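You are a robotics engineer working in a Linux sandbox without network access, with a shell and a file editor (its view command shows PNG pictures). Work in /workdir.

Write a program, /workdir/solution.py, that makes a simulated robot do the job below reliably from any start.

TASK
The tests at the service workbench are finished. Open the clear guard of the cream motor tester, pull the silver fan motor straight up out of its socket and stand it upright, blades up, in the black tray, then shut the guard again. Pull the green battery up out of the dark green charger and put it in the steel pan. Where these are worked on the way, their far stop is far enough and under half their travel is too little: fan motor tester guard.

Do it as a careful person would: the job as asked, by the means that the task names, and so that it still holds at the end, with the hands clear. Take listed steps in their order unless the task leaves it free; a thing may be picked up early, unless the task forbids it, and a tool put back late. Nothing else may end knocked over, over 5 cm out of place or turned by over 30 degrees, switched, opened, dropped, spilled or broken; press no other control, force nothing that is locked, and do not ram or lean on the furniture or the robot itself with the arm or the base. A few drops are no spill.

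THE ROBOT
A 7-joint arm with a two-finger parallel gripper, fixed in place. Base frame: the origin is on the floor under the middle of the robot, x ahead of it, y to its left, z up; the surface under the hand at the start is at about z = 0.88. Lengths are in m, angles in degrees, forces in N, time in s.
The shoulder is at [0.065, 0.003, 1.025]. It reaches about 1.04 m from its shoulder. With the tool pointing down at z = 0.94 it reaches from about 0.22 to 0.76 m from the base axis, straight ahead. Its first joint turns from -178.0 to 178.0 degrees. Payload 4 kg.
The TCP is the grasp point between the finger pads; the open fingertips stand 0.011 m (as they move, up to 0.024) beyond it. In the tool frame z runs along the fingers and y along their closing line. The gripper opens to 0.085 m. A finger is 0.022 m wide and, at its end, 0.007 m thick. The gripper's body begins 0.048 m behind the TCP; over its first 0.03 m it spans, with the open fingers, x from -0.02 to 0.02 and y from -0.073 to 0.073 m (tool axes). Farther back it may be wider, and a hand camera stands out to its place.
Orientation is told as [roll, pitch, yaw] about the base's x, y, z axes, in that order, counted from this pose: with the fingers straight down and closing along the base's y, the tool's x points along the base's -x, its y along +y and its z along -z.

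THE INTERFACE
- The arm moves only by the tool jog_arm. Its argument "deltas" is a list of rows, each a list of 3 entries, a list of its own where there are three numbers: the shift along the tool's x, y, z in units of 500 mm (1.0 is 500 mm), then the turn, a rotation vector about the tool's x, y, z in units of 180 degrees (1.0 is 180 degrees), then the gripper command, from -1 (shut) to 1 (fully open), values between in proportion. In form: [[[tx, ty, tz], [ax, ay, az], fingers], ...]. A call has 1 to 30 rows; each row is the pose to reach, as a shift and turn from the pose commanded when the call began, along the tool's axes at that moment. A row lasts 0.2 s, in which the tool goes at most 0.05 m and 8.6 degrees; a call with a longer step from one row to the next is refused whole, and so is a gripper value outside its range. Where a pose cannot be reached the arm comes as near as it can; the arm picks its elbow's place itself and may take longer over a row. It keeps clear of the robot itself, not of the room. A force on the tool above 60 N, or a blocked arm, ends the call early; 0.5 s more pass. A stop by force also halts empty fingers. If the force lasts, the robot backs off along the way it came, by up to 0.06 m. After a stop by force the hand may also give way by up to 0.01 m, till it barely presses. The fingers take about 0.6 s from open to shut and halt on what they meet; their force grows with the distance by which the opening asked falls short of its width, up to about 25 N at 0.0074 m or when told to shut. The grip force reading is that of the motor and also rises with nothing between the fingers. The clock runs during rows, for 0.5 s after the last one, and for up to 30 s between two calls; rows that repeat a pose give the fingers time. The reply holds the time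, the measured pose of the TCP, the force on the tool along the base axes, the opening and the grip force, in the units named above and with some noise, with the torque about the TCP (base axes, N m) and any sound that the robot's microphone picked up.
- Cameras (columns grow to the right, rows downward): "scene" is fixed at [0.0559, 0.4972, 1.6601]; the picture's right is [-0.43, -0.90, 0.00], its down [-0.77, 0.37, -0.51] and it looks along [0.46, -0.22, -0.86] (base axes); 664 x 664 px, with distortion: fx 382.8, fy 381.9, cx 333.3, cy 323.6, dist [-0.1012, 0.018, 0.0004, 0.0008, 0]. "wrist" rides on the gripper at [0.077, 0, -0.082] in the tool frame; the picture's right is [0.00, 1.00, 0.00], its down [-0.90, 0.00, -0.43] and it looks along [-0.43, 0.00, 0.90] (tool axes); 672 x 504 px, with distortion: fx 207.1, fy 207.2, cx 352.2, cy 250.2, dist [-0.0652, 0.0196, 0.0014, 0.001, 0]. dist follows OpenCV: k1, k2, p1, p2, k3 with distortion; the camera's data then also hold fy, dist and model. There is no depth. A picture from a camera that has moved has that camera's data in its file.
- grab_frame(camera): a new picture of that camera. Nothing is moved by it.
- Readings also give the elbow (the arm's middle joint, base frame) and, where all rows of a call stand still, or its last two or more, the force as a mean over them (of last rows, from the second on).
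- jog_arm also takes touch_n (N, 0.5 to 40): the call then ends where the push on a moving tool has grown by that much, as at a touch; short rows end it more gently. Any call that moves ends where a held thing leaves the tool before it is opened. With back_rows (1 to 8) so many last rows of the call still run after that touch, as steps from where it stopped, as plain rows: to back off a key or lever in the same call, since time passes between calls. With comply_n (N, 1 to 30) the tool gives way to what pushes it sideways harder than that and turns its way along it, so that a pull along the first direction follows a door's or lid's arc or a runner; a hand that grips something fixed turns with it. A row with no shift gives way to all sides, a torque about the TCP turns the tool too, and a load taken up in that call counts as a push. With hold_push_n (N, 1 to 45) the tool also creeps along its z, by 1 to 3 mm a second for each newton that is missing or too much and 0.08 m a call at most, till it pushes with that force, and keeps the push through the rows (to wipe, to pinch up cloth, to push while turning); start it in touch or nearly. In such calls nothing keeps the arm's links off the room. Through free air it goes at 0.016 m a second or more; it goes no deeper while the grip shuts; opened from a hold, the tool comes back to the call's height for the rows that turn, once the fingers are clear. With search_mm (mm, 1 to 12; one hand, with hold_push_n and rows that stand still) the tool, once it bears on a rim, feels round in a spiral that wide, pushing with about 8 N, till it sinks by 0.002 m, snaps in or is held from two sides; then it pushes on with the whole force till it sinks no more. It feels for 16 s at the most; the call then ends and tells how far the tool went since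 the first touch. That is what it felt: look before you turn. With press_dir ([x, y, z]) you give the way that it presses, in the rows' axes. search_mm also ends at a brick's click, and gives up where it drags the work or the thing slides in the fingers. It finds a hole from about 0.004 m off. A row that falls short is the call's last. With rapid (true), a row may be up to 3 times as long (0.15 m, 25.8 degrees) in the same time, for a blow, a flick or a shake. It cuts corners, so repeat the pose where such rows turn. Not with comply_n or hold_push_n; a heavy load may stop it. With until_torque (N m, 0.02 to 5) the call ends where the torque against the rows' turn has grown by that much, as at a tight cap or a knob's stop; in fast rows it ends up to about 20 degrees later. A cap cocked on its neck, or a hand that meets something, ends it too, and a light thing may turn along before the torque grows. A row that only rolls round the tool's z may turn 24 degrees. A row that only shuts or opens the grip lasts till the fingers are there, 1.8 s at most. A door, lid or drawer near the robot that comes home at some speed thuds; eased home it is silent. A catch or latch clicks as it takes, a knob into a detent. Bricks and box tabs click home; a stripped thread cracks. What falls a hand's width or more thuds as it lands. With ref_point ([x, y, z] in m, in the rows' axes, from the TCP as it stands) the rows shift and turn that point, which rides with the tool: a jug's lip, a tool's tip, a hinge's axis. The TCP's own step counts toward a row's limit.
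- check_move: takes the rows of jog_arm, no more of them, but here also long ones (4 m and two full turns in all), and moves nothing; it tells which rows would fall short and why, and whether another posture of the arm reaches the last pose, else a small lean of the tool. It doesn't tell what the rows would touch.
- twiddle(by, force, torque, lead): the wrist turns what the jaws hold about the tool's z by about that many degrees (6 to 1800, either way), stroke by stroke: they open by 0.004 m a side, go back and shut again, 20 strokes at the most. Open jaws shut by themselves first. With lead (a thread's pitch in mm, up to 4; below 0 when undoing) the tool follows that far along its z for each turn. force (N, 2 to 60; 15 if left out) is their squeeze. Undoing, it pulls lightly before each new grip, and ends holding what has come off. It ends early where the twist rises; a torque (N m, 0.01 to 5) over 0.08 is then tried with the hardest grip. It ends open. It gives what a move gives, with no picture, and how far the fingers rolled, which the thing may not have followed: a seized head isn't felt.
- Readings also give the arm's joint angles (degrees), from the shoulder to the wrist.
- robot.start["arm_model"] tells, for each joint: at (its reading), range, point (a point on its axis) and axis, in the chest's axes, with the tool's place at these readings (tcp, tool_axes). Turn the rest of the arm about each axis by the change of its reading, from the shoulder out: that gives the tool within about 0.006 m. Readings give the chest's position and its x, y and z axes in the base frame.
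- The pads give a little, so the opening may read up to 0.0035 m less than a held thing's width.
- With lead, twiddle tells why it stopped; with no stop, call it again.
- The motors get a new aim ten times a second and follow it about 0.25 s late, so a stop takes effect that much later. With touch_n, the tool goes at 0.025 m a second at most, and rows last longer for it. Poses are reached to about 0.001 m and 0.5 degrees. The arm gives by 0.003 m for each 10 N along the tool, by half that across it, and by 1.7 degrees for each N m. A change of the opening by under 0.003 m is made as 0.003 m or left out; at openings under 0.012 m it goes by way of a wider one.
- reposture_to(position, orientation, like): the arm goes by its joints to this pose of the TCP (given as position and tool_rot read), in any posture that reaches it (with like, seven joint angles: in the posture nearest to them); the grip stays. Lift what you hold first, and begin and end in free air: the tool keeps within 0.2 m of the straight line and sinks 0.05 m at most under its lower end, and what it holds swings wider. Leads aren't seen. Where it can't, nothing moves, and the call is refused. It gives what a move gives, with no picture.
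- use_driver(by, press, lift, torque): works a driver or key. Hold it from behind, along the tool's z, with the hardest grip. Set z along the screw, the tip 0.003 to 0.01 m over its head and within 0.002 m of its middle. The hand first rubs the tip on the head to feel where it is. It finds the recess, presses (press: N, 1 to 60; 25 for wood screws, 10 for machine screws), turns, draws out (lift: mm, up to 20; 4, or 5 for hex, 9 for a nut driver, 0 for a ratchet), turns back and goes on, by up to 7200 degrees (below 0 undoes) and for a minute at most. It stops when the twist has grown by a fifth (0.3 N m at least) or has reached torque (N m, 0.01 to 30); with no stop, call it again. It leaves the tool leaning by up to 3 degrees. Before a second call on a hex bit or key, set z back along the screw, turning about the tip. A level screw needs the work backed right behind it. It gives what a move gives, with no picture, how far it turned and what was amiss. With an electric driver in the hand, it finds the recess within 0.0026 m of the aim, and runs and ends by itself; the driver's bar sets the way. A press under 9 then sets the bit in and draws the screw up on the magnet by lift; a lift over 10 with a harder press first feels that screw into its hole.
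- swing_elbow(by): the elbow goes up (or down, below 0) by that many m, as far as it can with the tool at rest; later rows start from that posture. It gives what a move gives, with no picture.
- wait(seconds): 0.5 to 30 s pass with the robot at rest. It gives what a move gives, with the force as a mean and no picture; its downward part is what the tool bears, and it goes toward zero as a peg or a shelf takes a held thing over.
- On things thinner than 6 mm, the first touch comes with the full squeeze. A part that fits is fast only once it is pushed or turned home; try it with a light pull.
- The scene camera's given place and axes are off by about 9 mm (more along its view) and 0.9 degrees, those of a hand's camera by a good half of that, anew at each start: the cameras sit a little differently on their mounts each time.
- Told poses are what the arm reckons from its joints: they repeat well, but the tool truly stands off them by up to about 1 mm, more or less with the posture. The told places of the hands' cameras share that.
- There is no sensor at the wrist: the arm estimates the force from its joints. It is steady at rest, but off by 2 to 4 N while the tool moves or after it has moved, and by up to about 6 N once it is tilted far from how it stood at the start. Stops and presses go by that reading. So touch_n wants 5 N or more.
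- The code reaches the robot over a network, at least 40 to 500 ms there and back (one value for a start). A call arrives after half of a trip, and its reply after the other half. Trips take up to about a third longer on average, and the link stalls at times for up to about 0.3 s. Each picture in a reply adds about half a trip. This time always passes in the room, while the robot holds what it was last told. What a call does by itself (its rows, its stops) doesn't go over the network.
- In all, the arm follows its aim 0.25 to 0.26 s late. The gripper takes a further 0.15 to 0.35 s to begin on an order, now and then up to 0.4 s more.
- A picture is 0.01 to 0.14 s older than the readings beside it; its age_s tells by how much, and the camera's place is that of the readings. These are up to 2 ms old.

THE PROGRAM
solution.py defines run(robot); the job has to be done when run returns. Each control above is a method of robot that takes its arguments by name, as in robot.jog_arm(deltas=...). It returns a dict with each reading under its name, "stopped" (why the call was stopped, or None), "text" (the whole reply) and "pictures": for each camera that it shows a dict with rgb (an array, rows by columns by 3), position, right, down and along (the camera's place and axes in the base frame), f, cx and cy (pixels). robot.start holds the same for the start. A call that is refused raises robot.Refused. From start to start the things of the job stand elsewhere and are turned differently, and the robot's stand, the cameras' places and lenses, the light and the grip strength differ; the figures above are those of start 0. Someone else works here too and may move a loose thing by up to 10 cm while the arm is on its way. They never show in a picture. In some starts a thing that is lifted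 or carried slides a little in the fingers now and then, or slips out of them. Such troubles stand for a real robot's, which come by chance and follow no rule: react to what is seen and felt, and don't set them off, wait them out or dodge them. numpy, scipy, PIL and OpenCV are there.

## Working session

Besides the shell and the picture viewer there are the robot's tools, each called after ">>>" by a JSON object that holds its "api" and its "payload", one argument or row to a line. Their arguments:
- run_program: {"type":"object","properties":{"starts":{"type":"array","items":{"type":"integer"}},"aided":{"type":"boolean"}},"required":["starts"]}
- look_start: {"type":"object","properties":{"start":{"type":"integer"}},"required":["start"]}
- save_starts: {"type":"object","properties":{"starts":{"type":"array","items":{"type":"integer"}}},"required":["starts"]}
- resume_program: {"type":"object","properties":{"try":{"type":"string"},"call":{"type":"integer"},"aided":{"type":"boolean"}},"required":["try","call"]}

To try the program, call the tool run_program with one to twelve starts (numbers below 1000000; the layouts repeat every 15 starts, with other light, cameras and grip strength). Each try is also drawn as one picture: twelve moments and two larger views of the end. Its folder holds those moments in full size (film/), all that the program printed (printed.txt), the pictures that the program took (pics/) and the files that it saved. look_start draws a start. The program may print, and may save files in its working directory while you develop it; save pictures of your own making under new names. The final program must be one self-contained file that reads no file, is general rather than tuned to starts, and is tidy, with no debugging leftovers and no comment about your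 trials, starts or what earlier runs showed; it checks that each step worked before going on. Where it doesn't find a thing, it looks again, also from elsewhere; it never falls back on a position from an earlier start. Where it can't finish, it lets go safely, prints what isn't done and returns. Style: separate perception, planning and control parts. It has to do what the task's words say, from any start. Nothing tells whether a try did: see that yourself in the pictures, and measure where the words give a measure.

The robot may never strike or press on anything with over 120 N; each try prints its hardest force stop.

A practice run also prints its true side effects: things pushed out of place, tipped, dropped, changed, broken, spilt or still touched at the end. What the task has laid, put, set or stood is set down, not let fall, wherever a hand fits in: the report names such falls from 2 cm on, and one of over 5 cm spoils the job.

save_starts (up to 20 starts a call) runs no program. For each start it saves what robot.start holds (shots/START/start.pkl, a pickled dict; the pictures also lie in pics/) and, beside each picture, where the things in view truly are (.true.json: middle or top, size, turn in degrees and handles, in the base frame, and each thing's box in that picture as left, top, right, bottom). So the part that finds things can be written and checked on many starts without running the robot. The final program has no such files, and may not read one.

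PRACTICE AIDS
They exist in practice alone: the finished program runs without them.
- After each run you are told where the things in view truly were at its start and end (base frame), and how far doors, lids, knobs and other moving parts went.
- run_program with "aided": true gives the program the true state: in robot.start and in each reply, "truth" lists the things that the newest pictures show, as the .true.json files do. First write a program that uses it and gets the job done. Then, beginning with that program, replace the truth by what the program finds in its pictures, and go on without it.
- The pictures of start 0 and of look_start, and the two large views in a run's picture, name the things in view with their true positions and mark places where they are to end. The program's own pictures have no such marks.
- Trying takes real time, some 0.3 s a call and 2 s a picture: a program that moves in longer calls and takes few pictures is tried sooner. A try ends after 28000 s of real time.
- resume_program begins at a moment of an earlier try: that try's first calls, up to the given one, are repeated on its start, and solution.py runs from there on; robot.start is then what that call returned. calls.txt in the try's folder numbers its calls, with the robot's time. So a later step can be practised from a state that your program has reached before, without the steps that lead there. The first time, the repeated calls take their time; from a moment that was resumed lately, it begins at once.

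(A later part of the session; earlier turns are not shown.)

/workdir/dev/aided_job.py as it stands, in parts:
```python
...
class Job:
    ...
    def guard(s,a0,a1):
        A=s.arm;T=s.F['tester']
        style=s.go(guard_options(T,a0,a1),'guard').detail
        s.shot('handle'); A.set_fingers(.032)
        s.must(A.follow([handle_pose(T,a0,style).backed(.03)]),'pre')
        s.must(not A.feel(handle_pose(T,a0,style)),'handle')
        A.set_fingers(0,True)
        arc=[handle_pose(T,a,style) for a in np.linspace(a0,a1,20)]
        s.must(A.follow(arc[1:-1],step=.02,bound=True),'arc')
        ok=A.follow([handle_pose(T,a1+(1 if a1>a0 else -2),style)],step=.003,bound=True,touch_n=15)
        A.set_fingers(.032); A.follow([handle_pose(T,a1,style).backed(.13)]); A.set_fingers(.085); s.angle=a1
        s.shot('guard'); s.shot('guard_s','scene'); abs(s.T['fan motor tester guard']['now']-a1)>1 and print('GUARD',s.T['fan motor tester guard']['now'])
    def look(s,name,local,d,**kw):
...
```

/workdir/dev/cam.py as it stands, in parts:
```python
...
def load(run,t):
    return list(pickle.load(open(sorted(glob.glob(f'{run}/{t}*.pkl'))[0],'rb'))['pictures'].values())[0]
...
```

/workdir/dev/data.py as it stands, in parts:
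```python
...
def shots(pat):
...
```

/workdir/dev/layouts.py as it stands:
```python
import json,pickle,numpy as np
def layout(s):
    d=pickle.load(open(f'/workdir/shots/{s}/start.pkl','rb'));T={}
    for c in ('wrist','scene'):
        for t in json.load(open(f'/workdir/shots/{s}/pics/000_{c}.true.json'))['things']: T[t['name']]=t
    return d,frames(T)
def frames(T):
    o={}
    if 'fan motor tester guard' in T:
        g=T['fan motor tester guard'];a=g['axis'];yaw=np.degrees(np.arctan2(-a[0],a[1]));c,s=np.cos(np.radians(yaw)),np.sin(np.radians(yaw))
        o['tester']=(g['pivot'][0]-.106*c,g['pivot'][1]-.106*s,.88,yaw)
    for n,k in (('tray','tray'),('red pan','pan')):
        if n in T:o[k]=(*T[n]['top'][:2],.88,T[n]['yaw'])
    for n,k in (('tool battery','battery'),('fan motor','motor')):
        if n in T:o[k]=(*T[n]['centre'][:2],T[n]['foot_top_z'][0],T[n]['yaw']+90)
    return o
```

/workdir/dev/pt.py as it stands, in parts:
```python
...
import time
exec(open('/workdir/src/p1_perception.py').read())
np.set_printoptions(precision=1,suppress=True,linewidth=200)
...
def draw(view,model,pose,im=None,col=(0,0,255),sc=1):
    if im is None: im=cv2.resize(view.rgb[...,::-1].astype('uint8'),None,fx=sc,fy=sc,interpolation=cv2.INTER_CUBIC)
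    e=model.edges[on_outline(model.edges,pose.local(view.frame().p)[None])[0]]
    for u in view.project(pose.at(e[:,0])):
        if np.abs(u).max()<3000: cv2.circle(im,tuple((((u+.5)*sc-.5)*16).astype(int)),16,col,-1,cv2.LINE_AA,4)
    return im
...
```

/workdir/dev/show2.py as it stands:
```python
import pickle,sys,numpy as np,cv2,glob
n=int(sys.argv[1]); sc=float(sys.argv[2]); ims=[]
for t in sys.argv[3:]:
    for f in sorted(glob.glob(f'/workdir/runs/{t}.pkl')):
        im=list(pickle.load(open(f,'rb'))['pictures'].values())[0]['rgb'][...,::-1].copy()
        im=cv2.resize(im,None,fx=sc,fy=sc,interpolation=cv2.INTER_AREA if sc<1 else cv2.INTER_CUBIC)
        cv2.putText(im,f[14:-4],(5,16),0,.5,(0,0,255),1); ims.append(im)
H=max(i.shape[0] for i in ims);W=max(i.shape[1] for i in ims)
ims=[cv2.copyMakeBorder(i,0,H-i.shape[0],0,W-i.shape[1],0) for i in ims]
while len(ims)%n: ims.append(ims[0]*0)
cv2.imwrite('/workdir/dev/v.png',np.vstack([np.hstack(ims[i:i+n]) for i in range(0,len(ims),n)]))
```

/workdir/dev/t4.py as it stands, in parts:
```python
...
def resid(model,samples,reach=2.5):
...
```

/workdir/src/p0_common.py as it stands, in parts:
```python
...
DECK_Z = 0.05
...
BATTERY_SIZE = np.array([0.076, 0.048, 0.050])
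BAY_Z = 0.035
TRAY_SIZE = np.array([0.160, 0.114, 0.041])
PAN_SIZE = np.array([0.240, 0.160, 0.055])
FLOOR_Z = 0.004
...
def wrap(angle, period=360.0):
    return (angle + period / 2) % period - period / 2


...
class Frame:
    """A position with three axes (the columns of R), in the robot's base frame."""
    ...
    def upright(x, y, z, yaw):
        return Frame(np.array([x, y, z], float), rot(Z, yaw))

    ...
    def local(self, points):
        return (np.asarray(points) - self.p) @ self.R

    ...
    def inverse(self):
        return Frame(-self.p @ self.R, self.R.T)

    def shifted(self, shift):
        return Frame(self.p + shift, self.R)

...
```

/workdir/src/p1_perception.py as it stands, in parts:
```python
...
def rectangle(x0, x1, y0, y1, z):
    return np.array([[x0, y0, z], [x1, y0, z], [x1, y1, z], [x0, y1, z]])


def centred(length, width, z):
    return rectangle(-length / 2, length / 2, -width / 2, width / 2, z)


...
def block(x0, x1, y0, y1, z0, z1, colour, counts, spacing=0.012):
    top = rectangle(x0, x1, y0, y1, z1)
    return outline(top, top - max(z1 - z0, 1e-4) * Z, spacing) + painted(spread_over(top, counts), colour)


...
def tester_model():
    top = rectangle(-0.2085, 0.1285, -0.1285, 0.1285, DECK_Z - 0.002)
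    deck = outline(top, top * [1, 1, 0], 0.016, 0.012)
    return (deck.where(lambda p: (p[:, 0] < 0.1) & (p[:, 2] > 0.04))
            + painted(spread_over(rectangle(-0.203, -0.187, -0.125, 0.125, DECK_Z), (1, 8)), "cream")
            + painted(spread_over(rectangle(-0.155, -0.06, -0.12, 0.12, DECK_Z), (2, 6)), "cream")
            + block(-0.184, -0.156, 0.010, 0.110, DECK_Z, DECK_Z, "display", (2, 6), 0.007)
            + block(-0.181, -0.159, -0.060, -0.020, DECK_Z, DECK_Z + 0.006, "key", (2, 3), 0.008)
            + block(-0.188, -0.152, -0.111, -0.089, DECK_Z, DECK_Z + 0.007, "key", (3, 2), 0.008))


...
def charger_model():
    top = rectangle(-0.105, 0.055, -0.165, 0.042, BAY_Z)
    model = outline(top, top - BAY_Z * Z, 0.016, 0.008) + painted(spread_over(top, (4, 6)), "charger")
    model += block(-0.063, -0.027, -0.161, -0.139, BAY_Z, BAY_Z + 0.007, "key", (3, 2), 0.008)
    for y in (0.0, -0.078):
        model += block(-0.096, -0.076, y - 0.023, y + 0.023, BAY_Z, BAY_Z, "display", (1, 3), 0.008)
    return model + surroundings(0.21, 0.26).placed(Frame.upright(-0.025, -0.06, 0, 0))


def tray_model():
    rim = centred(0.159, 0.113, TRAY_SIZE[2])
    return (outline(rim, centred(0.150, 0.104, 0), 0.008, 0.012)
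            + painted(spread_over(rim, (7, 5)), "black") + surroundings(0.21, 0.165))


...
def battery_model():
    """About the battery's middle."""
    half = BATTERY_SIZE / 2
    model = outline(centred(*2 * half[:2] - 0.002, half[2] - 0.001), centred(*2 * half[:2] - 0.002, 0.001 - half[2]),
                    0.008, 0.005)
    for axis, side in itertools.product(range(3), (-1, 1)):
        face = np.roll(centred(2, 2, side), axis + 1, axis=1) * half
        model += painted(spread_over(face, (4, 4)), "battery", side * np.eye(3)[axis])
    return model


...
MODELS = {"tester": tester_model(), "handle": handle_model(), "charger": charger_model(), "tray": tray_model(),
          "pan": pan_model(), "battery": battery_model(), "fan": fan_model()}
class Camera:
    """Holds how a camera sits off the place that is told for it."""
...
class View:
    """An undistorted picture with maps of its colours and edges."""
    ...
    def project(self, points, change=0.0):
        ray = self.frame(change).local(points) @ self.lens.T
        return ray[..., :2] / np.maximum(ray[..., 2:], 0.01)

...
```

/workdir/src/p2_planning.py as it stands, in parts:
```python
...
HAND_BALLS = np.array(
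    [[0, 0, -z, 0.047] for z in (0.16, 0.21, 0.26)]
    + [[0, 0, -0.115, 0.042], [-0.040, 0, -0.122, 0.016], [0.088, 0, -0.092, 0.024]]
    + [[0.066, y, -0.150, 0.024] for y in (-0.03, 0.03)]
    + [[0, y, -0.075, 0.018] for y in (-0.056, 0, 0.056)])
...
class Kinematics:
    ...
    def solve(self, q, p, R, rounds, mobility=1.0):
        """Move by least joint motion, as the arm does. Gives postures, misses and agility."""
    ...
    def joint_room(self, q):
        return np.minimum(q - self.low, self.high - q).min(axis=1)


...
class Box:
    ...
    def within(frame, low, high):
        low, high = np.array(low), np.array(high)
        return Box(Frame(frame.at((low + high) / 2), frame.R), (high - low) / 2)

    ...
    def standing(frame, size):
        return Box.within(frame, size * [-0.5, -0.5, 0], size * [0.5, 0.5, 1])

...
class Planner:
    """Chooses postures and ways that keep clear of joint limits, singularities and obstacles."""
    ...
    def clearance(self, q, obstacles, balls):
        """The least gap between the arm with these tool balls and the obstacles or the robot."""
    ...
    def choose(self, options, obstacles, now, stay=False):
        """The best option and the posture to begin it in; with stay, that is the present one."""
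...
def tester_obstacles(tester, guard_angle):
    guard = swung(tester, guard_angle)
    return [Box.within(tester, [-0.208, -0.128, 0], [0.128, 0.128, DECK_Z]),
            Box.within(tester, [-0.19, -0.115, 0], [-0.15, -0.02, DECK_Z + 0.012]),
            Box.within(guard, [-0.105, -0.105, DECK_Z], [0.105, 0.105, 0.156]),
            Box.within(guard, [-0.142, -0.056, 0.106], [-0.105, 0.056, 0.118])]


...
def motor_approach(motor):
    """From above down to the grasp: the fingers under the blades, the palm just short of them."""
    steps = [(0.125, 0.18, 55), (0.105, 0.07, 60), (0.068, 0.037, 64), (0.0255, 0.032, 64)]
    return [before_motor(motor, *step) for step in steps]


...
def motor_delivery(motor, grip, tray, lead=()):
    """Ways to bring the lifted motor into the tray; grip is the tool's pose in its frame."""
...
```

```bash
cd /workdir && python - <<'EOF'
s=open('src/p1_perception.py').read()
s=s.replace('''block(-0.184, -0.156, 0.010, 0.110, DECK_Z, DECK_Z, "display", (2, 6), 0.007)''','''block(-0.1835, -0.1562, 0.011, 0.1093, DECK_Z + 0.001, DECK_Z + 0.001, "display", (2, 6), 0.007)''')
s=s.replace('''block(-0.181, -0.159, -0.060, -0.020, DECK_Z, DECK_Z + 0.006,''','''block(-0.1795, -0.160, -0.060, -0.0205, DECK_Z + 0.001, DECK_Z + 0.006,''')
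s=s.replace('''block(-0.188, -0.152, -0.111, -0.089, DECK_Z, DECK_Z + 0.007,''','''block(-0.188, -0.153, -0.111, -0.0897, DECK_Z + 0.002, DECK_Z + 0.008,''')
s=s.replace("rectangle(-0.2085, 0.1285, -0.1285, 0.1285, DECK_Z - 0.002)","rectangle(-0.2092, 0.129, -0.129, 0.129, DECK_Z - 0.002)")
open('src/p1_perception.py','w').write(s)
EOF
cd dev && python t4.py | head -10 && cat > t5.py <<'EOF'
from t4 import *
C=pickle.load(open('/workdir/dev/cams.pk','rb'))
def cam_of(run):
    c=Camera(.005,.5);c.offset=C[run].copy();return c
def views(run,*tags,hide=True):
    D=[d for t in tags for d in shots(f'{run}/*_{t}')];c=cam_of(run);return D,[wv(d,c,hide) for d in D]
if __name__=='__main__':
  ims=[]
  for k,tags,dz in(('charger',('look_battery','bat_hi'),0),('battery',('look_battery','bat_hi','bat_pre'),.025),('tray',('look_tray',),0),('pan',('look_pan',),0)):
    S=[]
    for run in RUNS:
        D,V=views(run,*tags);S+=[(v,d['F'][k].shifted(dz*Z)) for d,v in zip(D,V)]
    print(k);resid(MODELS[k],S,3.5)
    for v,f in S[3:6]:
        im=draw(v,MODELS[k],f,sc=2);c=(v.project(f.p)*2).astype(int);im=cv2.copyMakeBorder(im,300,300,300,300,0);ims.append(im[c[1]+100:c[1]+500,c[0]+100:c[0]+500])
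  cv2.imwrite('/workdir/dev/v.png',np.vstack([np.hstack(ims[i:i+4]) for i in(0,4,8)]))
EOF
python t5.py
```

```text
start0 [ 0.3  0.6 -0.8] [ 0.8  0.6 -0.6] cam [ 0.2 -1.1 -5. ] [-0.7  0.3 -0.1] [81. 58. 59. 74. 53. 74.]
start1 [-0.6  1.3  0.1] [-1.   0.7 -0.2] cam [-0.  -2.9 -6.2] [0.4 0.1 0.3] [76. 67. 59. 78. 58. 77.]
start2 [-1.1  1.5 -0.4] [-1.   1.  -0.4] cam [-2.6 -3.1  9.5] [-0.5  0.4  0.1] [81. 68. 61. 70. 57. 75.]
start3 [0.4 0.4 0.6] [-0.2 -0.3 -0.2] cam [-1.  -5.2 -1.7] [-0.3  0.3  0.9] [80. 63. 62. 73. 55. 72.]
start4 [-0.9 -0.3 -0.3] [-0.9 -0.  -0.5] cam [ 1.9 -1.1 -0.5] [0.  0.5 0.3] [81. 64. 61. 71. 57. 73.]
start5 [ 1.   0.2 -0.2] [ 0.8  0.5 -0.1] cam [6.3 1.5 2.6] [-0.1 -0.3 -0. ] [80. 58. 62. 70. 53. 71.]
start6 [0.1 0.3 0. ] [-0.3  0.3 -0.6] cam [ 3.4 -6.   3.8] [0.2 0.3 0.7] [78. 67. 60. 61. 58. 85.]
start7 [-1.7 -0.9 -0.3] [-1.5 -0.8 -0.2] cam [-0.4 -0.4  1.5] [-0.6  0.3 -0.1] [78. 68. 63. 75. 59. 82.]
start8 [ 0.5 -0.1 -0.3] [ 0.4  0.  -0.2] cam [-0.4  4.3  4.5] [-0.   0.  -0.2] [78. 60. 63. 69. 54. 71.]
start9 [ 0.1 -1.3  0.2] [-0.1 -0.9 -0.2] cam [0.6 1.5 4.7] [0.  0.2 0.3] [81. 67. 64. 71. 57. 71.]
charger
[-1.  0.  0.] [   0. -139.   35.] 59 -> [-0.  -2.6  1.1] w 0.42
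[-1.  0.  0.] [  0.  -55.   34.9] 55 -> [ 0.   2.  -0.3] w 0.72
[-1.  0.  0.] [ 0. 23. 35.] 40 -> [0.  3.8 0.1] w 0.78
[-1.  0.  0.] [ 0. 42. 35.] 177 -> [-0.   1.7  0.3] w 0.43
[ 0. -1.  0.] [-105.    0.   35.] 120 -> [-3.1 -0.   0.9] w 0.74
[ 0. -1.  0.] [-96.   0.  35.] 192 -> [ 1.2  0.  -1. ] w 0.66
[ 0. -1.  0.] [-63.   0.  42.] 60 -> [-0.8  0.   0.4] w 0.76
[0. 1. 0.] [-76.    0.   34.9] 240 -> [-0.   0.   0.2] w 0.82
[0. 1. 0.] [-27.   0.  35.] 57 -> [-1.9 -0.   1. ] w 0.45
[0. 1. 0.] [55.  0. 35.] 230 -> [ 2.2 -0.   0.3] w 0.47
[1. 0. 0.] [   0. -165.   35.] 65 -> [-0.  -1.2  0.7] w 0.44
[1. 0. 0.] [   0. -161.   42.] 78 -> [ 0.  -1.4  0.9] w 0.60
[1. 0. 0.] [   0. -101.   35.] 56 -> [ 0.   1.1 -0.3] w 0.77
[1. 0. 0.] [  0. -23.  35.] 56 -> [ 0.   3.5 -0.2] w 0.78
battery
[-1.  0.  0.] [ 0. 23. 24.] 224 -> [-0.   0.5 -0.5] w 0.66
[ 0. -1.  0.] [-37.   0.  24.] 80 -> [-0.6 -0.  -2. ] w 0.57
[ 0.  0. -1.] [ 37. -23.   0.] 45 -> [0.4 0.2 0. ] w 0.59
[ 0.  0. -1.] [37. 23.  0.] 45 -> [ 0.5 -1.  -0. ] w 0.53
[0. 1. 0.] [ 37.   0. -24.] 36 -> [1.5 0.  0.1] w 0.66
[0. 1. 0.] [37.  0. 24.] 84 -> [ 1.2 -0.  -1.5] w 0.55
[1. 0. 0.] [  0. -23.  24.] 223 -> [-0.  -0.7  0.2] w 0.59
tray
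[-1.  0.  0.] [ 0.  56.5 41. ] 170 -> [-0.  -1.9 -0.3] w 0.65
[ 0. -1.  0.] [-79.5   0.   41. ] 105 -> [ 1.7  0.  -0.2] w 0.45
[0. 1. 0.] [79.5  0.  41. ] 110 -> [-1.5 -0.  -1. ] w 0.58
[1. 0. 0.] [  0.  -56.5  41. ] 170 -> [-0.   1.6 -0.7] w 0.53
pan
[-1.  0.  0.] [ 0.  77.5 55. ] 80 -> [ 0.  -0.8 -0.2] w 0.50
[-1.  0.  0.] [ 0.  85.5 55. ] 179 -> [-0.   0.2 -0.3] w 0.56
[ 0. -1.  0.] [-125.5    0.    55. ] 110 -> [-0.8 -0.   0.1] w 0.61
[ 0. -1.  0.] [-117.5    0.    55. ] 50 -> [ 0.1 -0.  -0.6] w 0.50
[0. 1. 0.] [117.5   0.   55. ] 50 -> [-0.3 -0.  -0.5] w 0.47
[0. 1. 0.] [125.5   0.   55. ] 109 -> [ 0.5 -0.   0.3] w 0.59
[1. 0. 0.] [  0.  -85.5  55. ] 180 -> [-0.  -0.9  0.1] w 0.65
[1. 0. 0.] [  0.  -77.5  55. ] 80 -> [-0.   0.2 -0.3] w 0.65
```

View /workdir/dev/v.png

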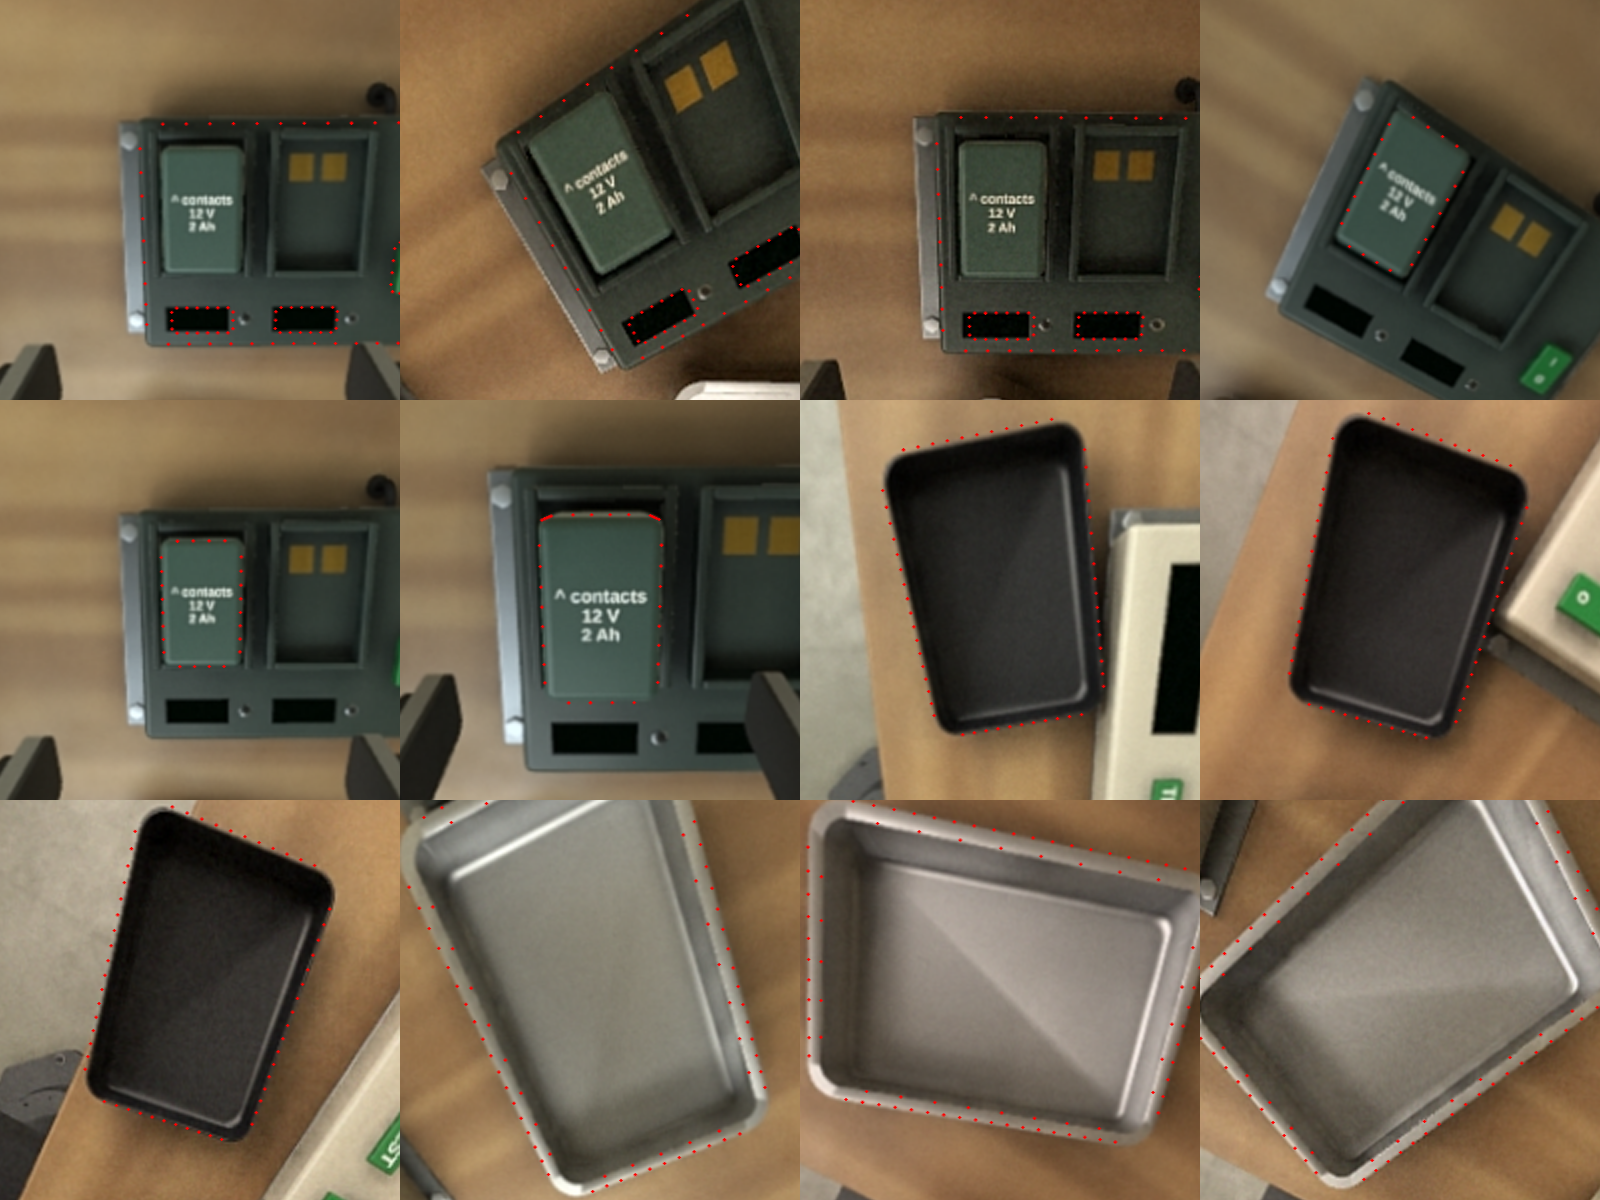

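```bash
cd /workdir && python - <<'EOF'
s=open('src/p1_perception.py').read()
s=s.replace("rectangle(-0.105, 0.055, -0.165, 0.042, BAY_Z)","rectangle(-0.108, 0.058, -0.167, 0.046, BAY_Z)")
s=s.replace("block(-0.063, -0.027, -0.161, -0.139, BAY_Z, BAY_Z + 0.007,","block(-0.064, -0.029, -0.162, -0.141, BAY_Z + 0.002, BAY_Z + 0.008,")
s=s.replace("for y in (0.0, -0.078):\n        model += block(-0.096, -0.076, y - 0.023, y + 0.023,","for y in (0.0037, -0.0763):\n        model += block(-0.095, -0.076, y - 0.023, y + 0.023,")
s=s.replace("centred(0.159, 0.113, TRAY_SIZE[2])","centred(0.156, 0.110, TRAY_SIZE[2])")
s=s.replace("centred(*2 * half[:2] - 0.002, half[2] - 0.001), centred(*2 * half[:2] - 0.002, 0.001 - half[2]),\n                    0.008, 0.005)","top, top * [1, 1, -1], 0.008, 0.005)")
s=s.replace("    half = BATTERY_SIZE / 2\n","    half = BATTERY_SIZE / 2\n    top = centred(*BATTERY_SIZE[:2] - 0.001, half[2] - 0.001)\n")
open('src/p1_perception.py','w').write(s)
EOF
ls runs/009_start0 runs/015_start6 | tr '\n' ' '; cd dev; cat > t6.py <<'EOF'
from t5 import *
ims=[]
for pat in sys.argv[1:]:
  for d in shots(pat):
    t=d['all']['fan motor'];v=View(d['pic'],Camera(1,1));c=v.project(np.array(t['centre']));dist=np.linalg.norm(v.told.p-t['centre']);r=v.lens[0,0]*.1/dist
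    M=np.array([[r/200,0,c[0]-r],[0,r/200,c[1]-r]]);im=cv2.warpAffine(v.rgb[...,::-1].astype('uint8'),M,(400,400),flags=cv2.INTER_CUBIC|cv2.WARP_INVERSE_MAP)
    cv2.putText(im,d['name'],(5,16),0,.5,(0,0,255),1);ims.append(im)
print(t)
while len(ims)%4: ims.append(ims[0]*0)
cv2.imwrite('/workdir/dev/v.png',np.vstack([np.hstack(ims[i:i+4]) for i in range(0,len(ims),4)]))
EOF
python t6.py '017_start2/*motor_hi' '017_start2/*motor_pre' '017_start2/*motor_up' '017_start2/*motor_left' '017_start2/*motor_done' '017_start2/*motor_done_s' '017_start4/*motor_done' '017_start4/05_guard' '009_start0/*fail*' '015_start6/*motor_done*'
```

```text
runs/009_start0: 00_look_tester.pkl 01_look_s.pkl 02_look_tester.pkl 03_look_s.pkl 04_handle.pkl 05_guard.pkl 06_guard_s.pkl 07_look_tray.pkl 08_look_s.pkl 09_motor_hi.pkl 10_motor_pre.pkl 11_motor_at.pkl 12_motor_grip.pkl 13_motor_up.pkl 14_motor_up_s.pkl 15_fail.pkl 16_fail_s.pkl calls.txt film film.png pics printed.txt solution.py  runs/015_start6: 00_look_tester.pkl 01_look_s.pkl 02_look_tester.pkl 03_look_s.pkl 04_handle.pkl 05_guard.pkl 06_guard_s.pkl 07_look_tray.pkl 08_look_s.pkl 09_motor_hi.pkl 10_motor_pre.pkl 11_motor_at.pkl 12_motor_grip.pkl 13_motor_up.pkl 14_motor_up_s.pkl 15_motor_mid.pkl 16_motor_mid_s.pkl 17_motor_over.pkl 18_motor_over_s.pkl 19_motor_down.pkl 20_motor_free.pkl 21_motor_done.pkl 22_motor_done_s.pkl 23_handle.pkl 24_guard.pkl 25_guard_s.pkl 26_look_pan.pkl 27_look_s.pkl 28_look_battery.pkl 29_look_s.pkl 30_bat_hi.pkl 31_bat_pre.pkl 32_bat_grip.pkl 33_bat_up.pkl 34_bat_up_s.pkl 35_bat_over.pkl 36_bat_over_s.pkl 37_bat_down.pkl 38_bat_done.pkl 39_bat_done_s.pkl calls.txt film film.png pics printed.txt solution.py {'name': 'fan motor', 'centre': [0.298, -0.065, 0.929], 'size': [0.074, 0.074, 0.058], 'yaw': 178.0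, 'tilt': 67, 'foot_top_z': [0.884, 0.975]}
```

View /workdir/dev/v.png

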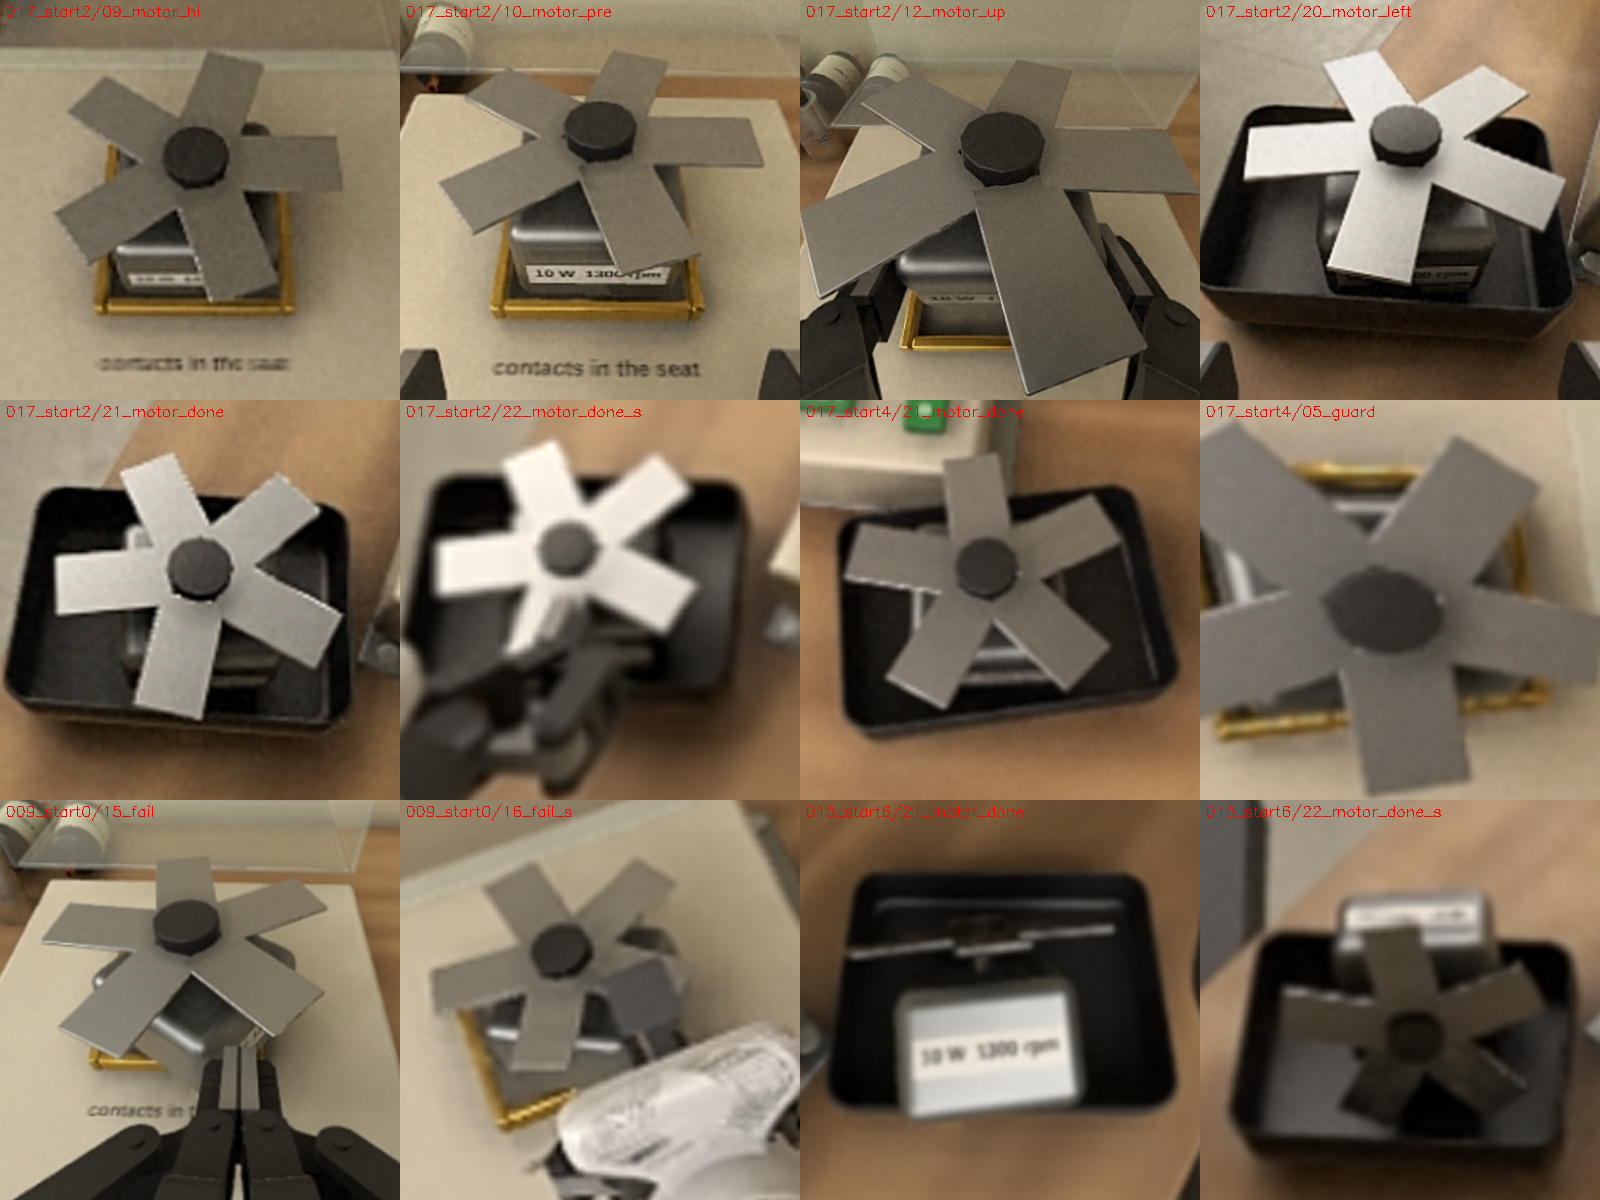

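```bash
cd /workdir && python dev/show2.py 4 0.58 '017_start[2479]/*motor_over' '017_start[2479]/*motor_over_s' '017_start[2479]/*bat_over' '017_start[2479]/*bat_over_s'
```

```text
(no output)
```

View /workdir/dev/v.png

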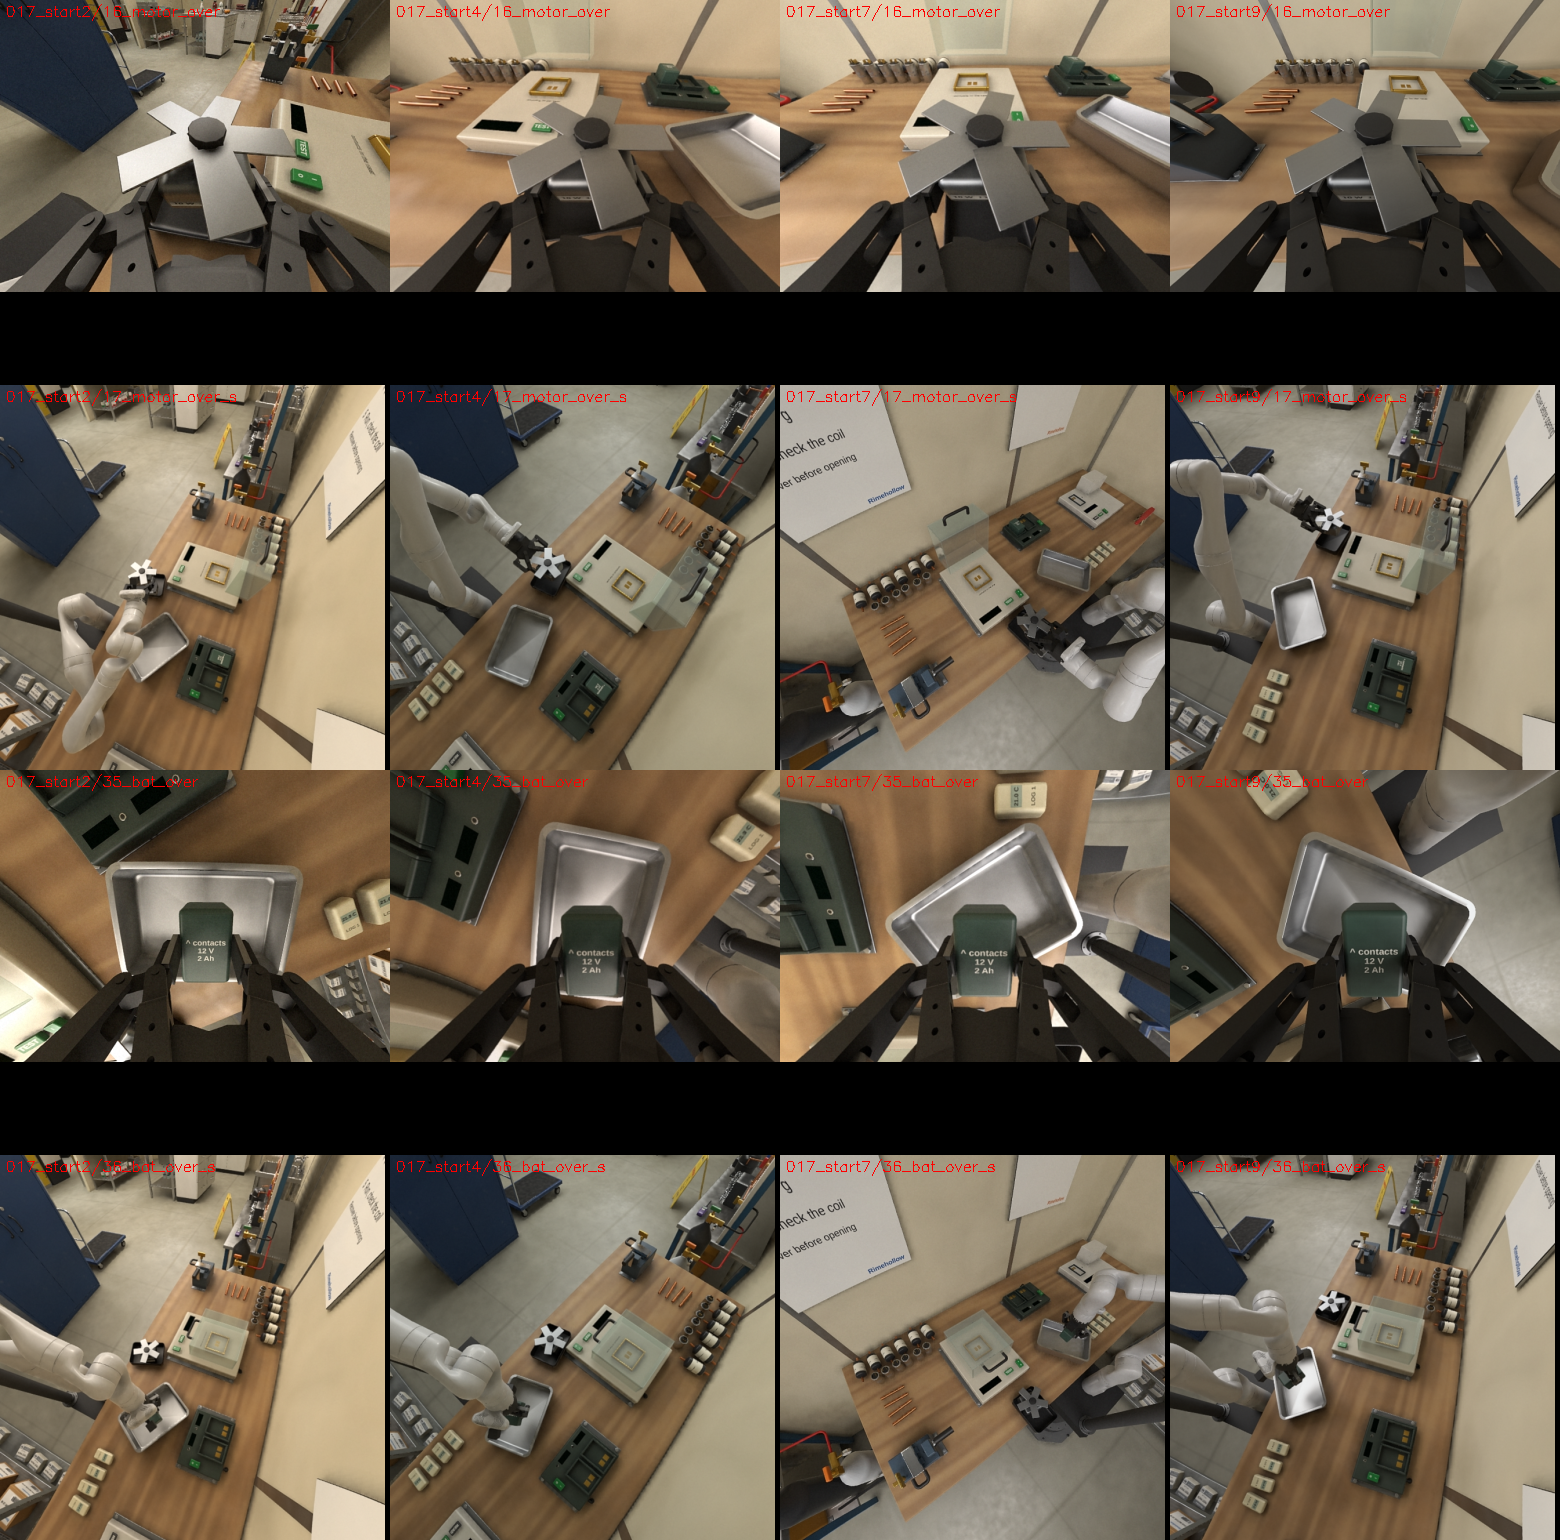

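```bash
cd /workdir/dev && cat > p5.py <<'EOF'
from layouts import *
exec(open('../src/p0_common.py').read());exec(open('../src/p2_planning.py').read())
np.set_printoptions(precision=2,suppress=True,linewidth=200)
for s in range(15):
    d,L=layout(s);F={k:Frame.upright(*v) for k,v in L.items()};T=F['tester'];P=Planner(d);now=np.array(d['joint angles'])
    m=T.shifted(DECK_Z*Z);ap=motor_approach(m);grip=m.inverse()@ap[-1];up=m.shifted(.03*Z)
    obs=tester_obstacles(T,95)+[Box.standing(F['pan'],PAN_SIZE)];fl=Box.within(T,[-.3,.25,0],[-.15,.45,.16])
    out=[]
    for side in (0,90,180,270):
      o2=[]
      for turn in (-16,-8,0,8,16):
        def motor_places(tray): yield tray@Frame.upright(0,0,FLOOR_Z,side)@Frame.upright(0.004,0,0,turn),0
        try:
            o,q=P.choose(motor_delivery(up,grip,F['tray'],ap+[up@grip]),obs,now);sf=P.safety
            lim=[]
            for f in o.poses:
                qq,miss,ag=P.kinematics.solve(q[None],f.p[None],f.R[None],5);q=qq[0]
                lim.append([(P.kinematics.joint_room(qq)[0]-3)/15,(ag[0]-.015)/.045,P.clearance(qq,obs,HAND_BALLS)[0]/.025,P.clearance(qq,[fl],HAND_BALLS)[0]/.025-P.clearance(qq,[],HAND_BALLS)[0]/.025])
            lim=np.array(lim).min(0);o2.append('%.1f%s%s'%(sf,'jac'[lim[:3].argmin()],'F' if lim[3]<-.01 else ''))
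        except Unfinished: o2.append('-')
      if set(o2)!={'-'}: out.append('%s%4.0f: '%('L' if side%180 else 's',wrap(F['tray'].yaw+side-T.yaw))+' '.join(o2))
    print(s,T.local(F['tray'].p)[:2],'rob',T.local([0,0,0])[:2],' | '.join(out))
EOF
python p5.py
```

```text
0 [-0.29 -0.16] rob [-0.58 -0.51] L   0: 0.2j 0.6j 1.0c - -
1 [-0.31 -0.08] rob [-0.48 -0.46] s  13: 1.0c 0.8j 0.3j - - | L 103: - - - 0.3j 0.4j
2 [-0.3  -0.17] rob [-0.48 -0.46] L -74: - - - - 0.2j | s  16: 0.1j - - - - | L 106: - - 0.1j 0.2j 0.4j
3 [-0.28  0.09] rob [-0.58 -0.46] s  99: 0.4j 0.6c 0.5c 0.5c 0.3c | L   9: 0.1c 0.5j 1.0j 1.0c 1.0c
4 [-0.27 -0.15] rob [-0.48 -0.51] s 104: - - 0.4j 0.5c 0.6c | L  14: 0.8j 0.3j - - -
5 [-0.32 -0.03] rob [-0.53 -0.46] s 102: - - - 0.1c 0.4c | L  12: 0.0j 0.4j 0.2c - -
6 [-0.22 -0.25] rob [-0.53 -0.36] L -44: 0.8j 0.6j 0.2j - - | L 136: 0.1j - - - -
7 [-0.32 -0.03] rob [-0.53 -0.41] s   7: - 0.3j - - - | L  97: - - - 0.0j 0.4j
8 [-0.3   0.01] rob [-0.53 -0.46] s  11: 0.0j 0.4j 0.8j 0.4c - | L 101: - - 0.2j 0.6c 0.4c
9 [-0.29  0.09] rob [-0.48 -0.46] s  83: - - - 0.0j 0.4j | L  -7: 0.2jF 0.7aF 0.8jF 1.0cF 1.0c
10 [-0.3  -0.06] rob [-0.53 -0.46] L  -8: - - 0.0j 0.4j 0.1c
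11 [-0.29  0.02] rob [-0.53 -0.46] L   4: - 0.1j 0.5j 0.9j 0.7c | s  94: - - 0.0j 0.5j 0.4c
12 [-0.29  0.04] rob [-0.48 -0.41] s  91: - - - - 0.1j | L   1: 0.7j 1.0c 1.0c 1.0j 0.7j
13 [-0.31 -0.07] rob [-0.58 -0.46] s   7: 0.3j 0.6j 0.7c - - | L  97: - - 0.2j 0.7j 0.6c
14 [-0.29 -0.17] rob [-0.53 -0.36] L -74: - - - - 0.0j | L 106: - - - 0.0j 0.1j
```

```bash
cd /workdir/dev && cat > p6.py <<'EOF'
from layouts import *
exec(open('../src/p0_common.py').read());exec(open('../src/p2_planning.py').read())
np.set_printoptions(precision=0,suppress=True,linewidth=200)
def motor_places(tray):
    for side, turn in itertools.product((90, 270), (-16,-8, 0, 8,16)):
        yield tray @ Frame.upright(0, 0, FLOOR_Z, side) @ Frame.upright(0.004, 0, 0, turn), abs(turn)/150
for s in (1,2,4,5,7,10,14):
    d,L=layout(s);F={k:Frame.upright(*v) for k,v in L.items()};T=F['tester'];P=Planner(d);now=np.array(d['joint angles'])
    m=T.shifted(DECK_Z*Z);ap=motor_approach(m);grip=m.inverse()@ap[-1];up=m.shifted(.03*Z)
    obs=tester_obstacles(T,95)+[Box.standing(F['pan'],PAN_SIZE)];K=P.kinematics
    o,q=P.choose(motor_delivery(up,grip,F['tray'],ap+[up@grip]),obs,now);R=[];J=[]
    for f in o.poses:
        q=K.solve(q[None],f.p[None],f.R[None],5)[0][0];r=np.minimum(q-K.low,K.high-q);R.append(r.min());J.append(r.argmin()+1)
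    print(s,'%.2f'%P.safety,' '.join('%d:%.0f'%x for x in zip(J,R)),q)
print(K.low,K.high)
EOF
python p6.py
```

```text
1 0.38 4:47 4:35 4:34 4:37 4:38 4:13 4:9 4:9 4:10 4:11 4:13 4:14 4:15 4:16 4:16 4:16 4:16 4:13 4:17 4:20 6:27 [-90.   7.  -4. 110. 136. -90. -55.]
2 0.35 4:47 4:35 4:34 4:37 4:38 4:12 4:8 4:9 4:10 4:13 4:15 4:17 4:19 4:20 4:20 4:21 4:21 4:17 4:23 4:28 6:17 [ -99.   11.    0.  104.  144. -100.  -44.]
4 0.80 6:49 4:45 4:44 4:46 4:47 4:44 4:40 4:37 4:34 4:31 4:28 4:26 4:24 4:22 4:20 4:19 4:18 4:15 4:19 4:23 6:25 [  16.    9.   -9.  108. -136.  -92.   53.]
5 0.37 6:33 6:37 6:38 7:42 6:42 6:40 6:38 6:36 6:34 6:31 6:29 6:27 6:25 6:23 6:20 6:18 6:16 7:18 6:18 6:15 6:8 [  85.   30.  -49.   87.   60.  109. -132.]
7 0.37 6:37 4:38 4:36 4:39 4:40 4:15 4:10 4:9 4:9 4:9 4:10 4:11 4:12 4:12 4:13 4:13 4:13 4:10 4:12 4:14 4:31 [ -36.   66. -125.  114.   33.   61.   23.]
10 0.39 6:33 6:37 6:38 6:42 6:42 6:40 6:38 6:36 6:34 6:31 6:29 6:27 6:25 6:23 6:21 6:19 6:17 6:24 6:18 6:15 6:9 [  82.   28.  -49.   90. -123. -108.   45.]
14 0.05 4:40 4:28 4:26 7:27 4:30 7:42 7:42 7:41 6:37 6:34 6:31 6:29 6:27 6:25 6:24 6:22 7:20 7:16 7:18 7:19 6:4 [  94.   25.    6.   84.   25.  113. -145.]
[-175. -126. -175.    2. -175. -117. -175.] [175. 126. 175. 145. 175. 117. 175.]
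```

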